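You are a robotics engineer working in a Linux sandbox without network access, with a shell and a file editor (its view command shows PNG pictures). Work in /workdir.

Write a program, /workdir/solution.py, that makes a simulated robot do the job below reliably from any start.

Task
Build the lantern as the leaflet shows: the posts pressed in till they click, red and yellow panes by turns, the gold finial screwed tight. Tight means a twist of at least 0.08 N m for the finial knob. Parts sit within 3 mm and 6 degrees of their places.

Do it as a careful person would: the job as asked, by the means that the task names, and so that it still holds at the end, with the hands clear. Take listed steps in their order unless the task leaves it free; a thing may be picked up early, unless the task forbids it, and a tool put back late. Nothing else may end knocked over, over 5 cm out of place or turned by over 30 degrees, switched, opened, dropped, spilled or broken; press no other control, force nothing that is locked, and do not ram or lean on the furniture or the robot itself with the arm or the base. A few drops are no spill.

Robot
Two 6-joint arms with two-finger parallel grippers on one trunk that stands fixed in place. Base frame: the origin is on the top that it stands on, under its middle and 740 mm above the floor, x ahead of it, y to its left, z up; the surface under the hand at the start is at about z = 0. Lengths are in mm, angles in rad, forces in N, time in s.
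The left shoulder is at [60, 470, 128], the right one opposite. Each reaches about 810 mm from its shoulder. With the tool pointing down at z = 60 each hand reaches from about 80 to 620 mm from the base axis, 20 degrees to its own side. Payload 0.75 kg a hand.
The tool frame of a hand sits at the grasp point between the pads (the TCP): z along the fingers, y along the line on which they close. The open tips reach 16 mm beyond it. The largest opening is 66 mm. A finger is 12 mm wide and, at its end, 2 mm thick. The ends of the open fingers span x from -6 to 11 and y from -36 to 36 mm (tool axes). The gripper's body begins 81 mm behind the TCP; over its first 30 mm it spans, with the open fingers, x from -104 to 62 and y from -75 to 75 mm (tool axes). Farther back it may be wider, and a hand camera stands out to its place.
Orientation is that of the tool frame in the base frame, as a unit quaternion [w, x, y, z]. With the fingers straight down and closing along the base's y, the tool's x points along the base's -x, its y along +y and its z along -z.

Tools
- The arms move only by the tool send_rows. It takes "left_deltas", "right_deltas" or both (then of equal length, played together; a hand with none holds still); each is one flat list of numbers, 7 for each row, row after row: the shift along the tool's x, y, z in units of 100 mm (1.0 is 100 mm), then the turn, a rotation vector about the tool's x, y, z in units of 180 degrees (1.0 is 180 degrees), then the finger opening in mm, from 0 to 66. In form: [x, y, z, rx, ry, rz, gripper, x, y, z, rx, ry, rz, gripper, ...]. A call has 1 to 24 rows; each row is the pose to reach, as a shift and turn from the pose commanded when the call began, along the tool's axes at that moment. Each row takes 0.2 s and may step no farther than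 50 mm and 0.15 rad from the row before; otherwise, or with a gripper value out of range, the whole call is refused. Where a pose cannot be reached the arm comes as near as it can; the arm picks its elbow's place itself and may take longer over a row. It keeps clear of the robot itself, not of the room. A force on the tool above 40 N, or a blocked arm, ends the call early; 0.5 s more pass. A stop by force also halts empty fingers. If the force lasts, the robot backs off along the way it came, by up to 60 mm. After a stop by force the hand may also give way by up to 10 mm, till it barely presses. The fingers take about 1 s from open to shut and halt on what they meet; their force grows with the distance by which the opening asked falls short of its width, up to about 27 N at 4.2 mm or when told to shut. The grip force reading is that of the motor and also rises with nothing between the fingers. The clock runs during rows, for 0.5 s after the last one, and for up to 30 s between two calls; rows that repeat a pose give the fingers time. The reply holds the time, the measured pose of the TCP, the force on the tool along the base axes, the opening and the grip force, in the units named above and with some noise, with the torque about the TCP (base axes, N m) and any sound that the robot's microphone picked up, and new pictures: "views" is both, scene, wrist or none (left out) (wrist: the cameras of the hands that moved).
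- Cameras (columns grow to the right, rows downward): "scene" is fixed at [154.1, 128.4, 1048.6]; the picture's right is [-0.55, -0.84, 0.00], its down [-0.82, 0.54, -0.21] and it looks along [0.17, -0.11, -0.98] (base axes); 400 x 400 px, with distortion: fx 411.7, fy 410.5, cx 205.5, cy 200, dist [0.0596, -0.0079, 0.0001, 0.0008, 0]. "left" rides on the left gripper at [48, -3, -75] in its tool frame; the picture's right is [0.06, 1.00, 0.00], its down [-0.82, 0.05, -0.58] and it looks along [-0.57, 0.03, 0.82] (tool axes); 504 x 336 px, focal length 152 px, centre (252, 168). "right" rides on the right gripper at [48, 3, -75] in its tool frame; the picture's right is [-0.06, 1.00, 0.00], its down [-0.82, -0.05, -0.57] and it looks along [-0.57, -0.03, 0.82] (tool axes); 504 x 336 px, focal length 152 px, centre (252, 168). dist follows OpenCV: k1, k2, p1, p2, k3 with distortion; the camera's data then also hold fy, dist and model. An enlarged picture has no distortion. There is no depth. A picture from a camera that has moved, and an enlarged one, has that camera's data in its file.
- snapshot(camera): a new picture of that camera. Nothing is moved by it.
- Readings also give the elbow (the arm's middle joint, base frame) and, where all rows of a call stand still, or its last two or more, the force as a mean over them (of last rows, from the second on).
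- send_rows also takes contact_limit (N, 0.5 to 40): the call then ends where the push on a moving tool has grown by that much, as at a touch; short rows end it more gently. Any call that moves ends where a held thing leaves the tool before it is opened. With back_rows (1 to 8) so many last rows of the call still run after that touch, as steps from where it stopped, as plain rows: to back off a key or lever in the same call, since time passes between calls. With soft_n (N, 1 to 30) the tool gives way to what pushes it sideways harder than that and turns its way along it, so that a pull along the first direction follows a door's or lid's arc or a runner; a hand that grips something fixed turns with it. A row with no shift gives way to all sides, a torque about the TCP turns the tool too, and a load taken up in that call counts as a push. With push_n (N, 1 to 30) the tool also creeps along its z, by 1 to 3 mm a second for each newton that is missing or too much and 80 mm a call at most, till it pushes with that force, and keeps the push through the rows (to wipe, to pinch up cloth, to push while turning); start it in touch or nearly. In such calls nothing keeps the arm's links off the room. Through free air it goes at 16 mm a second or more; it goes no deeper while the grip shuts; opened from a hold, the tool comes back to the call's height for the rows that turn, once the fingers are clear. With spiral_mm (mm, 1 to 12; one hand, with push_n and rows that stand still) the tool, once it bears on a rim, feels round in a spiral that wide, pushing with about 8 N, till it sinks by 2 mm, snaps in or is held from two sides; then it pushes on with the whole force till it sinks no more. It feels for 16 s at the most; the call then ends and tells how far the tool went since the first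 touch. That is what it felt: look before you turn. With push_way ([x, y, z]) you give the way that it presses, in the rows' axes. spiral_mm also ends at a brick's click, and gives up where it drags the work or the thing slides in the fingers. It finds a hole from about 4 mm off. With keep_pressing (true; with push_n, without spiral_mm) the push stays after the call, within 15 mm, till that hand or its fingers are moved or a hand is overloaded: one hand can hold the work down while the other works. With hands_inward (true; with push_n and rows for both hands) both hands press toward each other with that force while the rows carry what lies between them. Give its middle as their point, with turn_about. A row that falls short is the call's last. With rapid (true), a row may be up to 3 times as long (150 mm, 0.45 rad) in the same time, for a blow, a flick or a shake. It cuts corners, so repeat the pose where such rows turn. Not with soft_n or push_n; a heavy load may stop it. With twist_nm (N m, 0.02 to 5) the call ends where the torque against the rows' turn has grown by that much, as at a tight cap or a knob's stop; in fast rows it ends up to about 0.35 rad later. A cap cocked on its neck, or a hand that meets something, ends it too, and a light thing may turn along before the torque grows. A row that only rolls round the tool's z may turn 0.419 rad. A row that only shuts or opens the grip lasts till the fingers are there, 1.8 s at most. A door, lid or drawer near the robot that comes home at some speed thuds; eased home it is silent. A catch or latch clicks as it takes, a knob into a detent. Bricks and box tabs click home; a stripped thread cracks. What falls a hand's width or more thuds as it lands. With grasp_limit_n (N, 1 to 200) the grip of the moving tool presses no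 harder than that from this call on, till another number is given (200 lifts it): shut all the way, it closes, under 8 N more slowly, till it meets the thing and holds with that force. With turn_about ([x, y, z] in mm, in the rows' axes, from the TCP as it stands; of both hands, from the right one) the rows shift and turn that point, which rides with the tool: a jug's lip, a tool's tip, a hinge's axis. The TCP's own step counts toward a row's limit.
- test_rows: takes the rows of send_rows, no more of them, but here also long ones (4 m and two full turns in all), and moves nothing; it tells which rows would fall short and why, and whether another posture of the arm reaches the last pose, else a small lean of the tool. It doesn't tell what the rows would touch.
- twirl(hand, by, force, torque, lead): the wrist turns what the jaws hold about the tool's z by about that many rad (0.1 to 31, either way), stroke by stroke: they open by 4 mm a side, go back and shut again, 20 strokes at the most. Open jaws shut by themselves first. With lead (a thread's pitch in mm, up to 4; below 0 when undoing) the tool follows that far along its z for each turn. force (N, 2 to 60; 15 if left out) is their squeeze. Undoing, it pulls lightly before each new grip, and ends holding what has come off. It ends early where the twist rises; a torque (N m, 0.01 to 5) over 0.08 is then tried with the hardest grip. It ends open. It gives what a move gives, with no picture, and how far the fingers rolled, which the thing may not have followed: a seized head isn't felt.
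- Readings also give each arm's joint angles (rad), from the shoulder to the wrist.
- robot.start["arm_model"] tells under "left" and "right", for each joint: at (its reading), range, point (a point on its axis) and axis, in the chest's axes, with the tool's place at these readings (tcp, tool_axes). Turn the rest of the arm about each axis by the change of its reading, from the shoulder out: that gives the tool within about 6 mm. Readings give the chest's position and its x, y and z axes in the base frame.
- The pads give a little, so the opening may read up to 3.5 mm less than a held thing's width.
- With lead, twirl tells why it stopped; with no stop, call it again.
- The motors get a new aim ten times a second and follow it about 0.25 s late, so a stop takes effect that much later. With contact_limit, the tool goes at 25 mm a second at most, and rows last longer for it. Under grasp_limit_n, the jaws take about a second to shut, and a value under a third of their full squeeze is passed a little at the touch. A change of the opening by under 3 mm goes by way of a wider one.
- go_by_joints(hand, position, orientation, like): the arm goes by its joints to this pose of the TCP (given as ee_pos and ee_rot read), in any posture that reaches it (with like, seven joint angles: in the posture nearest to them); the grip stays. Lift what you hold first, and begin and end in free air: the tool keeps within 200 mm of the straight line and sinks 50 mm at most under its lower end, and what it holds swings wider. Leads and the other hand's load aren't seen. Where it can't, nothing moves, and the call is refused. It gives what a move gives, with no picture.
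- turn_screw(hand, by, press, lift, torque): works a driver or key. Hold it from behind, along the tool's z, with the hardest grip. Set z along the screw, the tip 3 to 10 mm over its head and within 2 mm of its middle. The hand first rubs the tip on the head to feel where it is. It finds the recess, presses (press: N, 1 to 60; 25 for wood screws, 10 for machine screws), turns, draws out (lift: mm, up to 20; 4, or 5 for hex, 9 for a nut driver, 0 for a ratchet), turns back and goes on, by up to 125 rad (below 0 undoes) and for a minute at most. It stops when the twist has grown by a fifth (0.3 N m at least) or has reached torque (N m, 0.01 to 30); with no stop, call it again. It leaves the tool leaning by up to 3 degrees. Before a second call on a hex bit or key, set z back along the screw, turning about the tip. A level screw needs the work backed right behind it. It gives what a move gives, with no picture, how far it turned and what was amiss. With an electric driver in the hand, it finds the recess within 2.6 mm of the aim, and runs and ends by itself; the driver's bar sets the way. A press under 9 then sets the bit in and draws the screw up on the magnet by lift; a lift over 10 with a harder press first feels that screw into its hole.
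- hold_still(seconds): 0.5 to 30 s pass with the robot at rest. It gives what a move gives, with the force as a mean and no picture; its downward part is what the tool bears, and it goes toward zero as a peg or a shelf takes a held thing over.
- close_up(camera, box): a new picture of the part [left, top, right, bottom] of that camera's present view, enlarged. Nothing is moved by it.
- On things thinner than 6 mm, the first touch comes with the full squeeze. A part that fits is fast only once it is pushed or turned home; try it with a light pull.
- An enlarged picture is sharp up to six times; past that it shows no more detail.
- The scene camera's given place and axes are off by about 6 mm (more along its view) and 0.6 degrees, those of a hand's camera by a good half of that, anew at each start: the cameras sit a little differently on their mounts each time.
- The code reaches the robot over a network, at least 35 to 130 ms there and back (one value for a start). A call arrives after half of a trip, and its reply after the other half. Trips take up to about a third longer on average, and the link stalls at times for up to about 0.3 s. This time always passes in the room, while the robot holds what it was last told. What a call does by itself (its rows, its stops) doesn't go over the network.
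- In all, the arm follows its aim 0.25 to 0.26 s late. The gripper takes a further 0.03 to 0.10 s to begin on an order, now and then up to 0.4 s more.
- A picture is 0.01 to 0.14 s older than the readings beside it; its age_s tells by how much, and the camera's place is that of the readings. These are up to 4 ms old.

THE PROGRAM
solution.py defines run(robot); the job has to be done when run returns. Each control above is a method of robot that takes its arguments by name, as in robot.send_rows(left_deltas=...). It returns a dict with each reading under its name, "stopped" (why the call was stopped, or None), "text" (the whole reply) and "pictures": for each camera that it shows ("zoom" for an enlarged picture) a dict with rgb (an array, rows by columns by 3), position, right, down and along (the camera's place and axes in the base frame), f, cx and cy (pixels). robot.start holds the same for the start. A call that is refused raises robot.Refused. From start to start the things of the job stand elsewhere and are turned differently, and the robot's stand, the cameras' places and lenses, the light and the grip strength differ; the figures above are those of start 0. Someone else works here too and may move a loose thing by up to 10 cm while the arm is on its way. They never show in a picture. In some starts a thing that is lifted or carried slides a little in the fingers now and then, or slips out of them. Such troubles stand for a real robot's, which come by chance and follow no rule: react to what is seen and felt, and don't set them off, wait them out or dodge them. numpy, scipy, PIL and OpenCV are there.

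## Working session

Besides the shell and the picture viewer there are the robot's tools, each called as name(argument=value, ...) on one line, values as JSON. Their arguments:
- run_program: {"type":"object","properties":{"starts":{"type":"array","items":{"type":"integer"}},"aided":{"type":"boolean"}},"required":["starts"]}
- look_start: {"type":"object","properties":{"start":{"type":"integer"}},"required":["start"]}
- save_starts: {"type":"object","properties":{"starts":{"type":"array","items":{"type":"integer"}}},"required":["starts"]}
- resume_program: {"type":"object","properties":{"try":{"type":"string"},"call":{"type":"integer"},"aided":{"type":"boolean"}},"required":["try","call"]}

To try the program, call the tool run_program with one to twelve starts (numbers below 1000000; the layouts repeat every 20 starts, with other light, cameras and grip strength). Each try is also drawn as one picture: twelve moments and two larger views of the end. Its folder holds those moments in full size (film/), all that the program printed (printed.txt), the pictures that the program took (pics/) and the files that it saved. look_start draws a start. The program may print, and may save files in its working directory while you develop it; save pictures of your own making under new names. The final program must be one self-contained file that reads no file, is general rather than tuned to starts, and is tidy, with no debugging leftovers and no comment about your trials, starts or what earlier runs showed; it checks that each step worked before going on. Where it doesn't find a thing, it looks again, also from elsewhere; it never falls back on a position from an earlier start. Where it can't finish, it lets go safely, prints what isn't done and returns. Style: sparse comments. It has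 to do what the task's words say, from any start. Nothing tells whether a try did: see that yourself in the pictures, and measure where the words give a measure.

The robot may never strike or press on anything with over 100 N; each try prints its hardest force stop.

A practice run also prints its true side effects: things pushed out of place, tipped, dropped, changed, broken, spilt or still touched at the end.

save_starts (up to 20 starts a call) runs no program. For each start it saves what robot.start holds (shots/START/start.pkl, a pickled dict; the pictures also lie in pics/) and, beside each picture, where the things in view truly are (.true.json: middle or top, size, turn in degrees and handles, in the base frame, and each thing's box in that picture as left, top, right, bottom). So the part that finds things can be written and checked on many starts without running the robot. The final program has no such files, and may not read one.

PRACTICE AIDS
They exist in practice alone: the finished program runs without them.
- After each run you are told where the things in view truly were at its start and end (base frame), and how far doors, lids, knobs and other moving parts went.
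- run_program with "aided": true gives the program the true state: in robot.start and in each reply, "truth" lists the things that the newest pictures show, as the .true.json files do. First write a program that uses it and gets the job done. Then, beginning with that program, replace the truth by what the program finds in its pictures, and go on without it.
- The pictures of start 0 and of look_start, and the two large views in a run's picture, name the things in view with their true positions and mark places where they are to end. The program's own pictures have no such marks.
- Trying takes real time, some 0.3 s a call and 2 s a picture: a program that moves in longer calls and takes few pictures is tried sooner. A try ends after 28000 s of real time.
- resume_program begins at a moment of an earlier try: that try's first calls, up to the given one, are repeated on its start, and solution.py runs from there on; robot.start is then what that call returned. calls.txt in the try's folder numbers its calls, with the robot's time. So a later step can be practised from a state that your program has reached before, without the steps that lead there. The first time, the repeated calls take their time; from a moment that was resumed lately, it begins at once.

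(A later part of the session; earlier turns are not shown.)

```bash
cd /workdir/dev; cat parts/10_arm.py parts/80_build.py; cat q1.py v1.py x15.py harness.py build.sh
```

```text
# ---------------------------------------------------------------- arms

JOINTS = [0, 1, 3, 4, 5, 6]
STIFFNESS = np.array([43, 265, 227, 78, 37, 10.4])
FRICTION = np.array([2.2, 5.6, 8.3, 2.7, 2.7, 2.0]) * 1e-3
MASSES = np.array([0.56, 0.69, 0.02, 0.05])
FULL_OPEN = 66.0
PADS = np.array([3.0, 0.0, 10.0])
FINGER = np.array([(8.2, 0, 18), (-1.7, 0, 18), (-1.7, 2, 18), (8.2, 2, 18),
                   (26, 6, -60), (-30, 6, -60), (-30, 36, -60), (26, 36, -60)])
FINGER_MARK = 128


class Arm:
    """One arm: its kinematics as read, its calibration, and a servo for its soft joints."""

    def __init__(self, robot, hand):
        self.robot, self.hand = robot, hand
        start = robot.start
        model = start["arm_model"][hand]
        chest = np.array(start[hand + "_ee_pos"]) - model["tcp"]
        self.at = np.array(model["at"])[JOINTS]
        self.limits = np.array(model["range"])[JOINTS] + (0.08, -0.08)
        self.limits[2, 0] = 0.25
        self.points = np.array(model["point"])[JOINTS] + chest
        self.axes = np.array(model["axis"])[JOINTS]
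        self.axes /= norm(self.axes)[:, None]
        self.cross = np.array([np.cross(np.eye(3), a) for a in self.axes])
        self.home = pose(model["tcp"] + chest,
                         Rotation.from_matrix(np.array(model["tool_axes"]).T).as_matrix())
        self.shoulder = self.points[1]
        self.side = np.sign(self.shoulder[1])
        self.lens_data = start["pictures"][hand]
        self.mount = inv(self.home) @ camera_pose(self.lens_data)
        self.lens = self.mount.copy()
        self.error = np.zeros(15)
        self.grip = FULL_OPEN
        self.load = self.hold = self.first_hold = None
        self.table = None
        self.heard = ""
        self.take_in(start)
        self.lose_aim()

    def links(self, q):
        """Each link's displacement from the model's posture; q may be a stack."""
        turn = (q - self.at)[..., None, None]
        R = np.eye(3) + np.sin(turn) * self.cross + (1 - np.cos(turn)) * (self.cross @ self.cross)
        T = np.zeros(R.shape[:-2] + (4, 4))
        T[..., :3, :3] = R
        T[..., :3, 3] = self.points - (R @ self.points[..., None])[..., 0]
        T[..., 3, 3] = 1
        for i in range(1, 6):
            T[..., i, :, :] = T[..., i - 1, :, :] @ T[..., i, :, :]
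        return T

    def read_pose(self, q):
        return self.links(q)[..., 5, :, :] @ self.home

    def camera(self, q, error=None):
        e = self.error if error is None else error
        return pose(e[12:]) @ self.read_pose(q + e[:6]) @ self.mount @ step(e[6:12])

    def tool(self, q=None):
        """Where the fingers truly are."""
        return self.camera(self.q if q is None else q) @ inv(self.lens)

    def screws(self, q):
        T = self.links(q)
        points = (T[:, :3, :3] @ self.points[..., None])[..., 0] + T[:, :3, 3]
        return points, (T[:, :3, :3] @ self.axes[..., None])[..., 0]

    def jacobian(self, q, point):
        points, axes = self.screws(q)
        return np.c_[np.cross(axes, point - points), axes].T

    def solve(self, forward, T, q):
        for _ in range(25):
            F = forward(q)
            miss = np.r_[T[:3, 3] - F[:3, 3], 200 * rotvec(T[:3, :3] @ F[:3, :3].T)]
            if norm(miss) < 0.01:
                return q
            J = self.jacobian(q, F[:3, 3]) * np.repeat([1, 200], 3)[:, None]
            dq = np.linalg.solve(J.T @ J + np.eye(6), J.T @ miss)
            q = q + dq * min(1, 0.6 / abs(dq).max())
            q[2] = max(q[2], 0.04)
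        return None

    def heading(self, p):
        return np.arctan2(p[1] - self.shoulder[1], p[0] - self.shoulder[0])

    def reach(self, T, near=None):
        """Joint angles that put the fingers at T, or None."""
        wrist = apply(T, (0, 0, -norm(self.points[4] - self.home[:3, 3])))
        span = norm(self.points[2] - self.shoulder) + norm(self.points[4] - self.points[2])
        if norm(wrist - self.shoulder) > span + 10:
            return None
        if near is None:
            heading = self.heading(wrist)
            roll = wrap(np.arctan2(-T[0, 1], T[1, 1]) - heading) * self.side
            near = np.array([-heading * self.side, 0.4, 1.1, 0, 1.4, roll])
        q = self.solve(self.tool, T, near)
        if q is None or (q < self.limits[:, 0]).any() or (q > self.limits[:, 1]).any():
            return None
        return q

    def weight_levers(self, q):
        points, axes = self.screws(q)
        hand = apply(self.read_pose(q), [(0, 0, 0), (-100, 0, 0)])
        lever = [np.cross(axes, c - points)[:, 2] * (np.arange(6) <= last)
                 for c, last in zip((points[2], points[4], *hand), (1, 3, 5, 5))]
        return np.array(lever).T * 9.81e-3

    def sag(self, q):
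        """How far the joints' aims lie from q when they just carry the arm."""
        return self.weight_levers(q) @ MASSES / STIFFNESS + (0, -0.0018, 0, 0, 0.001, 0)

    def band(self, q):
        """How far an aim may lead a joint before friction lets it go."""
        return FRICTION + (0, 0.48 * abs(self.sag(q)[1]), 0, 0, 0, 0)

    def take_in(self, reply):
        self.q = np.array(reply[self.hand + "_joint angles"])[JOINTS]
        self.gap = reply[self.hand + "_finger_gap"]
        self.sharpen(np.zeros(3), reply[self.hand + "_ee_pos"])
        self.heard += str(reply.get("heard", ""))

    def sharpen(self, point, read):
        """Refines the rounded joint angles by the read place of a point of the tool."""
        place = apply(self.read_pose(self.q), point)
        J = self.jacobian(self.q, place)[:3]
        self.q = self.q + J.T @ np.linalg.solve(J @ J.T + 4e4 * np.eye(3), read - place)

    def call(self, tool, **arguments):
        try:
            reply = getattr(self.robot, tool)(**arguments)
        except self.robot.Refused as refusal:
            raise Trouble(f"{tool} refused: {refusal}")
        self.take_in(reply)
        return reply

    def lose_aim(self):
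        self.aim = self.read_pose(self.q + self.sag(self.q))

    def fix_aim(self):
        """Gives an absolute aim, from which the relative rows are then counted."""
        x, y, z, w = Rotation.from_matrix(self.aim[:3, :3]).as_quat()
        self.call("go_by_joints", hand=self.hand, position=self.aim[:3, 3].tolist(),
                  orientation=[w, x, y, z], like=np.insert(self.q, 2, 0).tolist())

    def send(self, aims, grip=None, **options):
        """Sends joint aims as rows; raises Trouble if the robot stops."""
        self.grip = self.grip if grip is None else grip
        todo = list(self.read_pose(np.array(aims)))
        while todo:
            rows, last = [], self.aim
            while todo and len(rows) < 24:
                d = gap_between(last, todo[0])
                n = int(max(norm(d[:3]) / 48, norm(d[3:]) / 0.145)) + 1
                last = last @ step(d / n) if n > 1 else todo.pop(0)
                d = gap_between(self.aim, last)
                rows.append([*d[:3] / 100, *d[3:] / np.pi, self.grip])
            reply = self.call("send_rows", **{self.hand + "_deltas": np.ravel(rows).tolist()}, **options)
            self.aim = last
            if reply["stopped"] or "out of reach" in reply["text"]:
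                self.lose_aim()
            if reply["stopped"]:
                raise Trouble(f"{self.hand} arm stopped: {reply['stopped']}")

    def follow(self, path, grip=None, **options):
        """Runs through the joint path, leading each joint by its sag and friction."""
        moves = np.diff([self.q, *path], axis=0)
        ways = np.sign(moves) * (abs(moves) > 1e-4)
        ways[:, abs(moves).sum(0) < 4e-4] = 0
        aims = [q + self.sag(q) + self.band(q) * way
                for q, way in zip([self.q, *path], [0.85 * ways[0], *ways])]
        self.send(aims + [aims[-1]] * 2 + [path[-1] + self.sag(path[-1])], grip, **options)

    def give(self, q, point, force):
        """How far the joints' aims must lead q for this point of the tool to exert the force."""
        J = self.jacobian(q, apply(self.tool(q), point))[:3]
        return J.T @ force / 1000 / STIFFNESS

    def press(self, T, point, force, rows=4):
        """Moves to T and then bears straight down with this force, in N, at the point."""
        path = self.line(T, 3)
        q = path[-1]
        lead = self.sag(q) + self.band(q) * (0, 1, 0, 0, 0, 0)
        load = self.give(q, point, -UP * force)
        self.send([p + lead for p in path] + [q + lead + load * min(k / rows, 1) for k in range(1, rows + 3)])

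    def relax(self):
        self.send([self.q + self.sag(self.q)])

    def settle(self, q, point, within, tries=6, across=None):
        """Nudges the lighter joints till this point of the tool is where q puts it, seen from above."""
        goal = apply(self.tool(q), point)
        lead, rest = np.zeros(6), self.q
        for _ in range(tries):
            miss = (goal - apply(self.tool(), point))[:2]
            if across is not None:
                miss = across * (across @ miss)
            if norm(miss) < within:
                break
            J = self.jacobian(self.q, goal)[:2][:, [0, 4]]
            dq = np.zeros(6)
            dq[[0, 4]] = np.linalg.solve(J, miss)
            dq[[0, 4]] *= abs(dq[[0, 4]]) * norm(J.T) > 0.5 * within
            target = np.where([1, 0, 0, 0, 1, 0], self.q + dq, rest)
            self.send([target + self.sag(q) + lead + 0.8 * self.band(q) * np.sign(dq)])
            lead += 0.6 * (target - self.q) * (dq != 0)

    def strain(self, tools):
        """How awkward each of these tool poses is for the arm."""
        wrist = tools[..., :3, 3] - 200 * tools[..., :3, 2] - self.shoulder
        heading = np.arctan2(wrist[..., 1], wrist[..., 0])
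        roll = wrap(np.arctan2(-tools[..., 0, 1], tools[..., 1, 1]) - heading)
        aside = tools[..., 1, 2] * np.cos(heading) - tools[..., 0, 2] * np.sin(heading)
        cost = (np.maximum(norm(wrist) - 555, 0) / 25) ** 2 + 0.25 * roll ** 2 + 3 * aside ** 2
        return np.where((norm(wrist) < 599) & (abs(roll) < 2.7), cost, np.inf)

    def spaced(self, corners, pace):
        """Rows along a joint path with these corners, easing in and out of each leg."""
        path = []
        for a, b in zip(corners, corners[1:]):
            probes = self.read_pose(np.linspace(a, b, 5))[:, :3, 3]
            n = int(max(norm(np.diff(probes, axis=0)).sum() / pace, abs(b - a).max() / 0.11)) + 1
            rates = np.minimum(np.minimum(np.arange(1, n + 3), np.arange(n + 2, 0, -1)), 2.5)
            path += [a + (b - a) * s for s in np.cumsum(rates) / rates.sum()]
        return path

    def line(self, T, pace):
        """Joint path on the straight line from here to T."""
        here, q, path = self.tool(), self.q, []
        d = gap_between(here, T)
        n = int(max(norm(d[:3]) / pace, norm(d[3:]) * 150 / pace)) + 1
        for k in range(1, n + 1):
            q = self.solve(self.tool, here @ step(d * k / n), q)
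            if q is None:
                raise Trouble(f"out of the {self.hand} arm's reach")
            path.append(q)
        return path

    def glide(self, T, pace=10.0, **options):
        self.follow(self.line(T, pace), **options)

    def set_grip(self, *grips, **options):
        self.grip = grips[-1]
        rows = [value for grip in grips for value in (0, 0, 0, 0, 0, 0, grip)]
        self.call("send_rows", **{self.hand + "_deltas": rows}, **options)

    def roll(self, by, pace=0.4, **options):
        """Turns the wrist alone; gives whether it was stopped, and the twist that it bears."""
        n = int(abs(by) / pace) + 1
        rows = [[0, 0, 0, 0, 0, by * min(k / n, 1) / np.pi, self.grip] for k in range(1, n + 3)]
        reply = self.call("send_rows", **{self.hand + "_deltas": np.ravel(rows).tolist()}, **options)
        self.aim = self.aim @ flat(0, 0, 0, by)
        if reply["stopped"]:
            self.lose_aim()
        return bool(reply["stopped"]), -self.tool()[:3, 2] @ reply[self.hand + "_torque"]

    def grips(self, kind):
        return max(kind.width - 4.5, kind.width / 2) < self.gap < kind.width + 2

    def held(self):
        return self.tool() @ self.hold

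    def look(self, points=None):
        """A view, enlarged so that it just takes in these points."""
        if points is None:
            picture = self.robot.snapshot(camera=self.hand)["pictures"][self.hand]
        else:
            picture = self.robot.close_up(camera=self.hand, box=self.box_around(points))["pictures"]["zoom"]
        self.sharpen(self.mount[:3, 3], picture["position"])
        view = View(picture, self.camera(self.q), self.tool())
        view.q, view.table = self.q, self.table
        for side in (1, -1):
            view.cover(apply(view.tool, (FINGER + (0, self.gap / 2, 0)) * (1, side, 1)), FINGER_MARK)
        view.cover(apply(view.tool, rectangle(10, 75, -62) - (10, 0, 0)))
        if self.load:
            self.load.T = self.held()
        return view

    def box_around(self, points):
        whole = self.lens_data
        X = apply(inv(self.camera(self.q)), points)
        X = X[X[:, 2] > 10]
        size = np.array(whole["rgb"].shape[1::-1])
        low, high = np.zeros(2), size
        if len(X):
            uv = np.clip((whole["cx"], whole["cy"]) + whole["f"] * X[:, :2] / X[:, 2:], 0, size)
            low, high = uv.min(0), uv.max(0)
        span = size * np.clip(np.ceil(((high - low) / size).max() * 168), 28, 160) / 168
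        corner = np.clip((low + high - span) / 2, 0, size - span).round()
        return [int(round(v)) for v in (*corner, *(corner + span))]


def camera_pose(picture):
    R = np.array([picture["right"], picture["down"], picture["along"]]).T
    return pose(picture["position"], Rotation.from_matrix(R).as_matrix())


    # ------------------------------------------------------------ the steps

    def is_taken(self, seat):
        return any(thing.placed and norm((thing.T - seat.T)[:3, 3]) < 8 for thing in self.things)

    def put_candle(self):
        if self.all(CANDLE):
            self.install(self.all(CANDLE), Seat(self.base, pose(-12 * UP)))

    def put_posts(self):
        arm = self.nearest_arm(self.all(HOLDER)[0].T)
        seats = [Seat(self.base, raised(hole_place(k), -11), "click") for k in range(6)]
        for seat in sorted(seats, key=lambda seat: -norm(seat.T[:3, 3] - arm.shoulder)):
            if not self.is_taken(seat):
                self.install(self.all(POST), seat)

    def put_panes(self):
        arm = self.nearest_arm(self.all(RACK)[0].T)
        seats = [Seat(self.base, raised(slot_place(k), -12), aside=30) for k in range(6)]
        far = np.argmax([norm(seat.T[:3, 3] - arm.shoulder) for seat in seats])
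        for k, seat in enumerate(seats[far:] + seats[:far]):
            if self.is_taken(seat):
                continue
            panes = [pane for pane in self.all(PANE) if pane.tint == ("red", "yellow")[k % 2]]
            if self.plan(panes, seat)[0] > 5:
                panes = self.pass_on(panes, seat, [s for s in seats if s is not seat and not self.is_taken(s)])
            self.install(panes, seat)

    def pass_on(self, panes, seat, free):
        """Stands a pane in a slot from which the other arm can bring it to the seat, if that is easier."""
        costs = [self.plan(panes, via)[0] + self.plan([Thing(PANE, via.T)], seat)[0] for via in free]
        if min(costs, default=np.inf) >= self.plan(panes, seat)[0]:
            return panes
        pane = self.install(panes, free[np.argmin(costs)])
        pane.placed = False
        return [pane]

    def straighten_panes(self):
        """A pane may tip against the wall of its slot; such panes are stood upright."""
        for turn in (0, 30, -30):
            arm = self.busy or self.nearest_arm(self.base.T)
            self.check_carrier(arm, self.base, turn)
            offs = {pane: self.sight_seated(arm, pane) for pane in self.all(PANE, True)}
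            leaning = [pane for pane, off in offs.items() if off is None or abs(off[0]) > 1.4]
            for pane in leaning:
                self.steady(pane)
            if not leaning:
                break

    def steady(self, pane):
        """Brings the fingers round the pane and shuts them till it just has play, so that it rights itself."""
        _, arm, _, T, grip = self.plan([pane], Seat(None, pane.T))
        if arm is None:
            return
        pane.T = T
        self.travel(arm, raised(pane.T @ grip, PANE.brink + 10), 28)
        arm.glide(pane.T @ grip, 8)
        aim = stood = 0.0
        for attempt in range(8):
            before, T = pane.T, self.sight_carrier(arm, self.base, 2)
            if T is None:
                break
            place = self.move_carrier(self.base, T) @ before
            off = self.sight_seated(arm, pane)
            if off is None or abs(off[0]) < 1.2:
                break
            side = np.sign(off[0])
            aim = np.clip(side * min(side * aim, side * stood - (0.7 if attempt else 0.2)), -1.5, 1.5)
            arm.settle(arm.line(place @ pose((aim, 0, 0)) @ grip, 50)[-1], PADS, 0.35, across=place[:2, 0])
            arm.relax()
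            stood = apply(inv(place) @ arm.tool(), PADS)[0]
            arm.set_grip(*[6.2] * 6, *[22] * 5)
        arm.set_grip(28)
        self.rise(arm, PANE.brink + 5)

    def put_frame(self):
        if self.all(FRAME):
            self.straighten_panes()
            self.install(self.all(FRAME), Seat(self.base, pose(122 * UP)))

    def put_roof(self):
        if self.all(ROOF):
            self.install(self.all(ROOF), Seat(self.all(FRAME, True)[0], pose(5 * UP)))

    def put_finial(self):
        seat = Seat(self.all(ROOF, True)[0], pose(60 * UP), "stud")
        arm = self.nearest_arm(seat.T)
        for _ in range(3):
            finial = self.install(self.all(FINIAL), seat) if self.all(FINIAL) else self.all(FINIAL, True)[0]
            if self.screw_tight(arm, seat):
                return
            self.check_carrier(arm, seat.carrier)
            off = self.sight_seated(arm, finial)
            if off is None or off[2] > 4:
                finial.T, finial.placed = raised(seat.T, 7), False
        raise Trouble("the finial does not get tight")

    def screw_tight(self, arm, seat):
        """Turns the finial down in long strokes of the wrist, and then tightens it."""
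        middle = seat.T[:3, 3] + 22 * UP
        for lean in np.arange(0, 12) * DEG:
            upright = pointing(middle, arm.heading(middle), lean) @ pose(-10 * UP)
            if np.isfinite(arm.strain(upright)):
                break
        behind = upright @ pose((45, 0, -10))
        self.travel(arm, behind, 44)
        arm.glide(upright, 8)
        unrolled, down, tight = arm.q[5], False, False
        for _ in range(16):
            arm.roll(-2.6 - arm.q[5])
            arm.fix_aim()
            q = arm.line(upright @ flat(0, 0, 0, arm.q[5] - unrolled), 50)[-1]
            arm.follow([q])
            arm.settle(q, 10 * UP, 0.7, 3)
            arm.set_grip(0, grasp_limit_n=7)
            there, steps = arm.grips(FINIAL), 12 if down else 2
            down = there and not down and self.run_down(arm)
            if there and not down:
                arm.set_grip(0, grasp_limit_n=200)
                tight = self.tighten(arm, steps)
            arm.set_grip(42, grasp_limit_n=200)
            if tight or not there:
                break
        arm.roll(unrolled - arm.q[5])
        arm.fix_aim()
        arm.glide(behind, 8)
        return tight

    def run_down(self, arm):
        """A stroke with a light grip. True if the finial holds against it: the twist rises or the fingers stray."""
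        start = arm.tool()
        return any(arm.roll(1.6, 0.26, twist_nm=0.08)[0] or norm((arm.tool() - start)[:2, 3]) > 3
                   for _ in range(3))

    def tighten(self, arm, steps):
        """Turns on in small steps till the twist is well over what is asked; False if it does not rise."""
        twists = [0.0]
        while steps > 0 and len(twists) < 25:
            steps -= twists[-1] < 0.11
            twists.append(arm.roll(0.03 if twists[-1] < 0.11 else 0.012)[1])
            if min(twists[-2:]) > TIGHT:
                return True
            steps += steps == 0 and twists[-1] >= 0.11
        return False

    def build(self):
        """Does all that is still to be done."""
        if not self.all(HOLDER):
            self.get_ready()
        for put in (self.put_candle, self.put_posts, self.put_panes, self.put_frame, self.put_roof, self.put_finial):
            put()

    def withdraw(self):
        """Empties the working hand and takes it away."""
        for act in (self.set_down, self.park) if self.busy else ():
            try:
                act(self.busy)
            except Trouble as trouble:
                print(f"Trouble: {trouble}.")

    def not_done(self):
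        if not self.all(HOLDER):
            return "everything"
        parts = [thing.kind.name for thing in self.things if thing.kind.grips and not thing.placed]
        return ", ".join(parts + ["tightening the finial"])


def run(robot):
    job = Job(robot)
    for _ in range(3):
        try:
            job.build()
            print("The lantern is built.")
            return
        except Trouble as trouble:
            print(f"Trouble: {trouble}.")
        finally:
            job.withdraw()
    print(f"Not done: {job.not_done()}.")
from dbg import *
import sys
run=sys.argv[1]; a,b=int(sys.argv[2]),int(sys.argv[3])
C=calls(run)
for i in range(a,b+1):
    n,k,r=C[i]
    if 'time' not in r: print(i,n); continue
    h='left' if ('left_deltas' in k or k.get('hand')=='left') else 'right'
    print(i,n[:9],h[0],len(k.get(h+'_deltas',[]))//7,r['time'],r[h+'_ee_pos'],'F',r[h+'_contact_force'],'T',r[h+'_torque'],'g',r[h+'_finger_gap'],r[h+'_grasp_force'],r.get('heard',''),r.get('stopped') or '')
from dbg import *
import sys
run=sys.argv[1]; a,b=int(sys.argv[2]),int(sys.argv[3]); key=sys.argv[4] if len(sys.argv)>4 else ''
ims=[]; seen=None
for n in notes(run):
    if n[1]=='fit' and a<=n[0]<=b and key in n[2] and n[0]!=seen:
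        seen=n[0]; ims.append(overlay(n[3],n[4],f'{n[0]} {n[2]} {n[7]:.2f} {n[8]}'))
    if n[0]>b: break
mont(ims[:12],3)
def f2(x): return np.round(x,2)
def rel(job,T): return f2(gap_between(job.base.T,T)[:3])
_best_fit=best_fit
def best_fit(sights,guess,doubt,slack,starts=()):
    fit=_best_fit(sights,guess,doubt,slack,starts)
    who=sys._getframe(1).f_code.co_name; th=sys._getframe(1).f_locals.get('thing'); who='slide' if who=='<genexpr>' else who; name=who+(' '+th.kind.name if th else '')
    v=sights[0][0]
    E=np.vstack([moved(fit.T,shape(apply(inv(fit.T),v.T[:3,3]))) for _,shape in sights])
    H.R.note('fit',name,v,E,guess,fit.T,fit.share,fit.seen)
    d=gap_between(guess,fit.T); R=guess[:3,:3]
    say('  fit',name,'slack',slack,'moved',f2(R@d[:3]),f2(R@d[3:]/DEG),'share %.2f good %d'%(fit.share,fit.good),'at',f2(fit.T[:3,3]))
    return fit
@after(Survey,'find')
def _(r,s,group,span): say('find',group[0].kind.name,round(r[0],2),f2(r[1][:2,3]),round(yaw_of(r[1])/DEG))
@after(Job,'calibrate')
def _(r,job,a,s): say(a.hand,len(s),a.error*np.r_[[57.3]*6,K6,1,1,1],job.base.T[:3,3],yaw_of(job.base.T)/DEG)
@after(Job,'peck')
def _(r,job,arm,touch): say('  peck',f2(r),'off',f2((arm.held()-touch)[:2,3]))
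@after(Arm,'press')
def _(r,arm,T,point,force,*a): say('  press',force,'short',f2(arm.held()[:3,3]-(T@arm.hold)[:3,3]),arm.heard,'F',H.R.last[arm.hand+'_contact_force'],'gap',arm.gap)
@after(Arm,'roll')
def _(r,arm,by,*a,**k): say('  roll',f2(by),r[0],round(r[1],3),'q6',round(arm.q[5],3),'gap',arm.gap,'z',f2(arm.tool()[:3,3]))
@after(Job,'take')
def _(r,job,arm,thing,grip): say('take',thing.kind.name,thing.tint,arm.hand,r,'gap',arm.gap,'lean',round(np.arccos(-grip[2,2])/DEG),'hold dev',f2(gap_between(inv(grip),arm.hold)*K6) if r else '')
@after(Job,'let_go')
def _(r,job,arm,seat,P): say('LET GO',arm.hand,f2(P[:3,3]))
@after(Job,'line_up')
def _(r,job,arm,seat,show): say('line_up',f2(r[:3,3]),'q',f2(arm.q),'gap',arm.gap)
@after(Job,'sight_seated')
def _(r,job,arm,thing): say('seated',thing.kind.name,f2(thing.T[:2,3]),None if r is None else f2(r))
def _wrap(name):
    old=getattr(Job,name)
    def new(job,arm,*a):
        h=arm.hold; old(job,arm,*a); say(name,f2(gap_between(h,arm.hold)*K6))
    setattr(Job,name,new)
_wrap('sight_load'); _wrap('sight_slide')
@after(Job,'has_risen')
def _(r,job,arm,t):
    if r: say('RISEN',t.kind.name)
@after(Job,'steady')
def _(r,job,p): say('steadied')
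_init=Trouble.__init__
def _tr(s,*a): _init(s,*a); say('TROUBLE',*a,[f.name for f in traceback.extract_stack()[-6:-1]])
Trouble.__init__=_tr
_install=Job.install
def install(job,things,seat):
    n=sum(t.placed for t in job.things)
    if sys._getframe(1).f_code.co_name!='pass_on' and not(things[0].kind is PANE and things[0].carrier is job.base): checkpoint(job,str(n))
    say('=== install',things[0].kind.name,n)
    return _install(job,things,seat)
Job.install=install
def body(job):
    for k in range(2):
        try:
            job.build(); print('done'); break
        except Trouble as e:
            print('Trouble',e); checkpoint(job,'fail%d'%k)
        finally: job.withdraw()
    print('time',H.R.last['time'],'placed',sum(t.placed for t in job.things))
run=guarded(body)
@after(Job,'fit_load')
def _(fit,job,arm,sights,hold,turns,give):
    v,shape=sights[0]; name=('slide ' if give[0]<.5 else 'sight_load ')+arm.load.kind.name
    H.R.note('fit',name,v,moved(fit.T,shape(apply(inv(fit.T),v.T[:3,3]))),arm.held(),fit.T,fit.share,fit.seen)
    say('  fit',name,len(turns),'share %.2f good %d'%(fit.share,fit.good))


import sys, pickle, time, traceback, os, glob
sys.path.insert(0,'/workdir/dev')
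from logger import Proxy
import tools
cv2.setNumThreads(1)
np.set_printoptions(suppress=True,linewidth=200,precision=2)
K6=np.array([1,1,1,57.3,57.3,57.3])
class H:
    R=None
def say(*a): H.R.say(*a)
def begin(robot,resume=None):
    R=H.R=Proxy(robot); tools.slim(globals())
    if resume is None: return Job(R)
    job,n=tools.restore(globals(),resume,R); R.offset=n
    for a in job.arms: a.take_in(robot.start)
    return job
def checkpoint(job,name): tools.store(job,name,H.R.calls()); say('checkpoint',name)
def after(cls,name):
    def deco(f):
        old=getattr(cls,name)
        def new(*a,**k):
            r=old(*a,**k); f(r,*a,**k); return r
        setattr(cls,name,new)
    return deco
def note_fit(name,view,shape,guess,fit,*more):
    H.R.note('fit',name,view,moved(fit.T,shape(apply(inv(fit.T),view.T[:3,3]))),guess,fit.T,fit.share,fit.seen,*more)
def guarded(body,resume=None):
    def run(robot):
        job=begin(robot,resume)
        try: body(job)
        except Exception:
            say(traceback.format_exc()); print(traceback.format_exc().splitlines()[-1]); checkpoint(job,'fail')
        finally: H.R.save()
    return run
#!/bin/bash
# build.sh [experiment file]
cd /workdir/dev; cat parts/*.py > lib.py
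if [ -n "$1" ]; then cat lib.py harness.py $1 > ../solution.py; else cp lib.py ../solution.py; fi; python3 -m py_compile ../solution.py
```

```bash
cd /workdir/dev; sed -n 195,248p parts/60_job.py; sed -n 1,20p parts/70_handle.py; cat parts/30_shapes.py; python3 v1.py 030_start39 225 270 holder
```

```text
            missing = self.take_stock(views)
            if missing is None:
                self.floor = 80.0
                return
            if shift is None:
                raise Trouble(f"the {missing.name} is not to be seen")
            views += [view for arm in self.arms for view in self.look_around(arm, shift)]

    def take_stock(self, views):
        """Finds all parts and obstacles in these views; gives the kind that it misses, if any."""
        survey, found = Survey(views, *TABLE_CORNERS), [self.base]
        survey.discount(found)
        panes = [Thing(PANE, flat(x, y, PANE.rest), "red" if y > 0 else "yellow") for x, y in PANE_SOCKETS]
        posts = [Thing(POST, flat(x, y, POST.rest)) for x, y in POST_SOCKETS]
        for group, stand, span in ((panes, [Thing(RACK)], 180), (posts, [Thing(HOLDER)], 90),
                                   ([Thing(ROOF)], [], 30), ([Thing(FRAME)], [], 30),
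                                   ([Thing(CANDLE)], [], 0), ([Thing(FINIAL)], [], 0)):
            score, T = survey.find(group, span * DEG)
            if score < LEAST_SCORE[group[0].kind]:
                return group[0].kind
            for thing in group if stand else []:
                thing.seat = Seat(stand[0], thing.T)
            for thing in group + stand:
                thing.T = T @ thing.T
            survey.discount(group + stand)
            found += group + stand
        self.things = found
        self.clutter = survey.clutter(np.vstack([FIXTURES[1:]] + [thing.solids() for thing in found]))
        under_hands = norm(abs(self.clutter[:, :2]) - PARKING[:2]) < 150
        self.clutter[under_hands, 4] = np.minimum(self.clutter[under_hands, 4], PARKING[2] - 70)
        return None

    def search_for(self, arm, thing):
        """Looks for a part that is not where it was: nearby first, then all over."""
        kind, middle = thing.kind, thing.T[:3, 3] * (1, 1, 0)
        stand = [thing.carrier] if thing.carrier else []
        group = [t for t in self.things if t is thing or t.carrier in stand]
        span = 30 * DEG if len(group) > 2 or kind in (FRAME, ROOF) else 0
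        layout = [Thing(kind, pose(-middle) @ t.T, t.tint) for t in group]
        views = []
        for wide in (False, True):
            if wide:
                views += [view for each in self.arms for view in self.look_around(each)]
            for turn in () if wide else (-50, 0, 50):
                self.overlook(arm, middle, 260, turn * DEG)
                views.append(arm.look())
            survey = Survey(views, *(TABLE_CORNERS if wide else (middle - 230, middle + 230)))
            survey.discount([t for t in self.things + self.decoys if t not in group + stand])
            score, T = survey.find(layout, span)
            if score > LEAST_SCORE[kind]:
                for t in group + stand:
                    t.T = T @ pose(-middle) @ t.T
                return
        raise Trouble(f"the {kind.name} is not to be seen")

    # ------------------------------------------------------------ looking at a part

    def clear_of(self, view, thing):
        """The view with all that stands before the thing marked as covered."""
        def in_the_way(other):
            nearer = norm(other.T[:2, 3] - view.T[:2, 3]) < norm(thing.T[:2, 3] - view.T[:2, 3])
            higher = other.T[2, 3] + other.kind.height > thing.T[2, 3] + 15
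            return other is not thing and higher and (nearer or thing.kind.height < 20)

        return view.without(filter(in_the_way, self.things))

    def sight(self, arm, thing, reach):
        """A fit of a part that stands within `reach` of where it was."""
        view = self.clear_of(arm.look(thing.points(reach + 6)), thing)
        away = thing.T[:3, 3] - view.T[:3, 3]
        heading = np.arctan2(away[1], away[0])
        doubt = np.array([reach, reach, 1.5, 0.005, 0.005, reach / 60 if thing.kind.folds < 12 else 1e-3])
        if thing.kind.folds < 12:
            starts = [pose(polar(reach * (k < 4), heading + k * np.pi / 2)) @ thing.T @ flat(0, 0, 0, a * reach * DEG)


# ---------------------------------------------------------------- shapes

BASE_TOP = 30.0
HOLE_RING = 68.0
SLOT_RING = HOLE_RING * np.cos(SIXTH / 2)


def rectangle(half_x, half_y, z=0.0):
    return np.array([(half_x, half_y, z), (-half_x, half_y, z),
                     (-half_x, -half_y, z), (half_x, -half_y, z)])


def hole_place(k):
    return flat(*polar(HOLE_RING, k * SIXTH), k * SIXTH)


def slot_place(k):
    return flat(*polar(SLOT_RING, (k + 0.5) * SIXTH), (k + 0.5) * SIXTH)


BASE_EDGES = np.vstack(
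    [arc(hole_place(k)[:3, 3], 4.3, REDDER, 12) for k in range(6)]
    + [outline(apply(slot_place(k), rectangle(2.8, 25.45)), REDDER) for k in range(6)]
    + [arc(np.zeros(3), 19.7, ANY, 24), outline(hexagon(88), ANY, 6, 3)])


def base_edges(eye):
    return BASE_EDGES


def finger_edges(gap):
    corners = np.array([(11.29, 10.02, 0), (7.78, 1.62, 18.39), (8.23, -0.07, 17.25),
                        (-1.68, -0.15, 17.16), (-8.11, 1.67, 0)]) + (0, gap / 2, 0)
    sides = [(0, (0, 1, 0)), (2, (0, -1, 0)), (3, (-1, -1, 0))]
    return np.vstack([segment(corners[i] * flip, corners[i + 1] * flip, out * flip, BRIGHTER, 1.5)
                      for i, out in sides for flip in (np.ones(3), np.array([1, -1, 1]))])


def post_edges(eye):
    near = np.arctan2(eye[1], eye[0])
    return np.vstack([flanks(eye, (7.33, 28), (7.33, 116), ANY, 5),
                      flanks(eye, (7.33, 122), (7.33, 133), ANY, 3),
                      arc((0, 0, 11), 7.33, ANY, 11, near, 1.2),
                      arc((0, 0, 26.7), 7.33, DARKER, 11, near, 1.2),
                      arc((0, 0, 120.8), 7.33, DARKER, 9, near, 1.2),
                      arc((0, 0, 133), 7.33, ANY, 16, near, 2.4),
                      arc((0, 0, 133), 3.7, LESS_GOLD, 6, near, 1.2),
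                      flanks(eye, (3.7, 133), (3.7, 138.3), LESS_GOLD, 1.5),
                      flanks(eye, (3.7, 138.3), (1.25, 145.5), LESS_GOLD, 1.5),
                      arc((0, 0, 145.5), 1.25, LESS_GOLD, 3, near + np.pi, 1.0)])


def crown_edges(places):
    """The shape made by the tops of posts that stand at these places."""
    def edges(eye):
        tops = np.vstack([moved(T, post_edges(apply(inv(T), eye))) for T in places])
        return tops[tops[:, 2] > 105]
    return edges


def pane_edges(eye):
    ends = [segment((-2.5, y, z), (2.5, y, z), out, rise, 0.6, 0.6) for y in (-25, 25)
            for z, out, rise in ((132, (0, y, 0), ANY), (2.7, -UP, GREYER)) if z > 99 or y * eye[1] > 625]
    return np.vstack([prism(eye, rectangle(2.5, 25, 2.7), 129.3, GREYER, 3), *ends])


def candle_edges(eye):
    near = np.arctan2(eye[1], eye[0])
    return np.vstack([flanks(eye, (19.1, 3), (19.1, 54), ANY, 4), arc((0, 0, 54.6), 19, ANY, 14, near, 1.6),
                      arc((0, 0, 56), 16.6, ANY, 24), arc((0, 0, 0), 19.1, ANY, 12, near, 1.0),
                      lathe(eye, [(4.1, 59), (0.85, 71)], GREYER, 2.5)])


FRAME_EDGES = np.vstack([outline(hexagon(89.6, 14), ANY, 6, 3), outline(hexagon(52, 14), ANY, 5, 3)]
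                        + [arc(polar(HOLE_RING, k * SIXTH, 14), 4.85, ANY, 10) for k in range(6)])


def frame_edges(eye):
    return FRAME_EDGES


ROOF_EDGES = np.vstack(
    [outline(hexagon(84.3, 12.5), GREYER, 5, 4), outline(hexagon(16.1, 59.7), ANY, 4, 2)]
    + [moved(flat(0, 0, 0, k * SIXTH), segment((r0, y, z0), (r1, y, z1), (0, y, 0), LESS_GREEN, 7, 3))
       for k in range(6) for y in (-1.05, 1.05)
       for r0, z0, r1, z1 in ((84.3, 13, 45.2, 22.1), (45.2, 22.1, 16.5, 40.4))])


def roof_edges(eye):
    sight = eye - ROOF_EDGES[:, :3]
    share = np.clip(-(ROOF_EDGES[:, :2] * sight[:, :2]).sum(1) / norm(sight[:, :2]) ** 2, 0, 1)
    nearest = ROOF_EDGES[:, :3] + share[:, None] * sight
    hidden = (share > 0) & (norm(nearest[:, :2]) < np.interp(nearest[:, 2], (22, 40, 66, 67), (45, 18, 18, -1)))
    return ROOF_EDGES[~hidden | (ROOF_EDGES[:, 2] > 59)]


def finial_edges(eye):
    profile = [(11.5, 0), (11.5, 10), (10.8, 10.5), (13.4, 14), (13.4, 26), (6, 32.5), (7, 36.5), (2, 43)]
    return lathe(eye, profile, LESS_BRASS, 2.0)


def ring_of(radius, n, *rest):
    return [(*polar(radius, 2 * np.pi * k / n)[:2], *rest) for k in range(n)]


def rings(radius, n, *heights):
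    return [point for z in heights for point in ring_of(radius, n, z)]


def hex_rings(*sizes):
    """Points along hexagons given as (radius, z)."""
    return [a + (b - a) * s for size in sizes for s in (0, 0.25, 0.5, 0.75)
            for a, b in zip(hexagon(*size), np.roll(hexagon(*size), 1, 0))]


def grasps(point, heading, leans, best=5):
    """Tool poses in a part's frame, the pads on `point`, each with what speaks against it."""
    return [(pointing(point, heading, lean * DEG) @ pose(-PADS), ((lean - best) / 22) ** 2) for lean in leans]


class Kind:
    """What is known of a sort of part.

    solids: upright cylinders (x, y, radius, bottom, top) that fill it
    folds: the number of turns about its axis that leave it the same
    marks: points that have its tint, and points around it that have not
    rest: its height as laid out
    width, opening: the fingers' gap on it, and around it
    brink: how far over their grip the fingers just clear it
    entry: how far it goes into its seat from the first touch
    """

    def __init__(self, name, edges, solids, folds, tint=None, marks=(), rest=0.0,
                 grips=(), width=0, opening=0, brink=0, entry=0):
        self.name, self.edges, self.folds, self.tint, self.marks, self.rest = name, edges, folds, tint, marks, rest
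        self.grips, self.width, self.opening, self.brink, self.entry = grips, width, opening, brink, entry
        self.solids = np.array(solids, float)
        self.height = self.solids[:, 4].max()
        self.turns = np.array([flat(0, 0, 0, 2 * np.pi * k / folds) for k in range(folds)])
        balls = []
        for x, y, r, low, high in solids:
            inset = min(r, (high - low) / 2)
            n = 1 + int(np.ceil((high - low - 2 * inset) / max(r, 12)))
            balls += [(x, y, z, r) for z in np.linspace(low + inset, high - inset, n)]
        self.balls = np.array(balls)
        self.hulls = [np.array([polar(r * 1.04, a, z) + (x, y, 0) for z in (low, high)
                                for a in np.arange(12) * np.pi / 6]) for x, y, r, low, high in solids]


def board(name, half_x, half_y, sockets):
    """A wooden stand with these edges of sockets in its top."""
    def edges(eye):
        return np.vstack([prism(eye, rectangle(half_x, half_y), 17, GREYER, 5), *sockets])

    return Kind(name, edges, [(x, y, 24, 0, 17) for x in np.linspace(17 - half_x, half_x - 17, 5)
                              for y in np.linspace(17 - half_y, half_y - 17, 5)], 2)


POST_SOCKETS = [(x, y) for x in (-26, 26) for y in (-52, 0, 52)]
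PANE_SOCKETS = [(x, y) for x in (-45, 0, 45) for y in (-40, 40)]
BASE = Kind("base", base_edges, [(0, 0, 90, -BASE_TOP, 0)], 6, rest=BASE_TOP)
HOLDER = board("post holder", 47.4, 74.9, [arc((x, y, 17), 4.7, BRIGHTER, 12) for x, y in POST_SOCKETS])
RACK = board("pane rack", 64.9, 79.9,
             [outline(rectangle(3, 26.1, 17) + (x, y, 0), BRIGHTER, 5) for x, y in PANE_SOCKETS])
CANDLE = Kind("candle", candle_edges, [(0, 0, 19, 0, 56), (0, 0, 4.5, 56, 72)], 24,
              "cream", (rings(12, 8, 10, 30, 50), rings(32, 12, 10, 50)),
              grips=grasps((0, 0, 32), 0, range(0, 50, 7)), width=38, opening=58, brink=50, entry=12)
POST = Kind("post", post_edges, [(0, 0, 4, 0, 10), (0, 0, 7.5, 10, 134), (0, 0, 4, 134, 146)], 24,
            "brown", (rings(0, 1, 39, 69, 99, 124), rings(18, 8, 69, 124)), rest=6,
            grips=grasps((0, 0, 108), 0, range(12, 45, 6)), width=15, opening=30, brink=50, entry=11)
PANE = Kind("pane", pane_edges, [(0, y, 3.2, 0, 132) for y in np.linspace(-22, 22, 7)], 2,
            None, ([(0, y, z) for y in (-20, 0, 20) for z in (25, 75, 125)],
                   [(0, y, z) for y in (-31, 31) for z in (25, 75, 125)]
                   + [(x, y, z) for y in (-15, 15) for x, z in ((-12, 125), (0, 145), (12, 125))]), rest=5,
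            grips=grasps((0, 0, 112), np.pi / 2, range(0, 40, 7), 14), width=5, opening=30, brink=34, entry=12)
FRAME = Kind("frame", frame_edges, ring_of(69, 18, 18, 0, 14), 6,
             "brown", (hex_rings((58, 15), (84, 15)), hex_rings((36, 5), (102, 5))),
             grips=[grip for turn in (-1, 1) for grip in
                    grasps(polar(61.5, SIXTH / 2, 10.5), (0.5 + 1.5 * turn) * SIXTH, range(0, 30, 7))],
             width=33, opening=52, brink=22, entry=13)
ROOF = Kind("roof", roof_edges, ring_of(66, 18, 16, 0, 18) + [(0, 0, 50, 0, 26), (0, 0, 30, 20, 38),
                                                              (0, 0, 16, 35, 60), (0, 0, 3, 60, 70)], 6,
            "red", (hex_rings((40, 25), (79, 10)), hex_rings((91, 10))),
            grips=grasps((0, 0, 52), 0, range(0, 36, 7)), width=28, opening=48, brink=34, entry=9)
FINIAL = Kind("finial", finial_edges, [(0, 0, 13.5, 0, 43)], 24,
              "yellow", (rings(7, 6, 5, 15, 25), rings(26, 12, 5, 25)),
              grips=grasps((0, 0, 18), 0, range(0, 50, 7)), width=27, opening=48, brink=39, entry=10)


class Thing:
    def __init__(self, kind, T=None, tint=None):
        self.kind, self.tint = kind, tint or kind.tint
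        self.T = pose(UP * kind.rest) if T is None else T
        self.seat, self.placed = None, False
        self.sunk = 12.0 if kind is PANE else -np.inf

    @property
    def carrier(self):
        return self.seat and self.seat.carrier

    def rests_on(self, other):
        return self.carrier is not None and (self.carrier is other or self.carrier.rests_on(other))

    def edges(self, eye):
        edges = self.kind.edges(eye)
        return edges[edges[:, 2] > self.sunk]

    def points(self, grow=0.0):
        P = np.vstack(self.kind.hulls)
        return apply(self.T, P + grow * np.sign(P - P.mean(0)))

    def middle(self):
        return apply(self.T, UP * self.kind.height / 2)

    def solids(self):
        S = self.kind.solids
        return np.c_[apply(self.T, S[:, :3] * (1, 1, 0))[:, :2], S[:, 2], S[:, 3:] + self.T[2, 3]]
```

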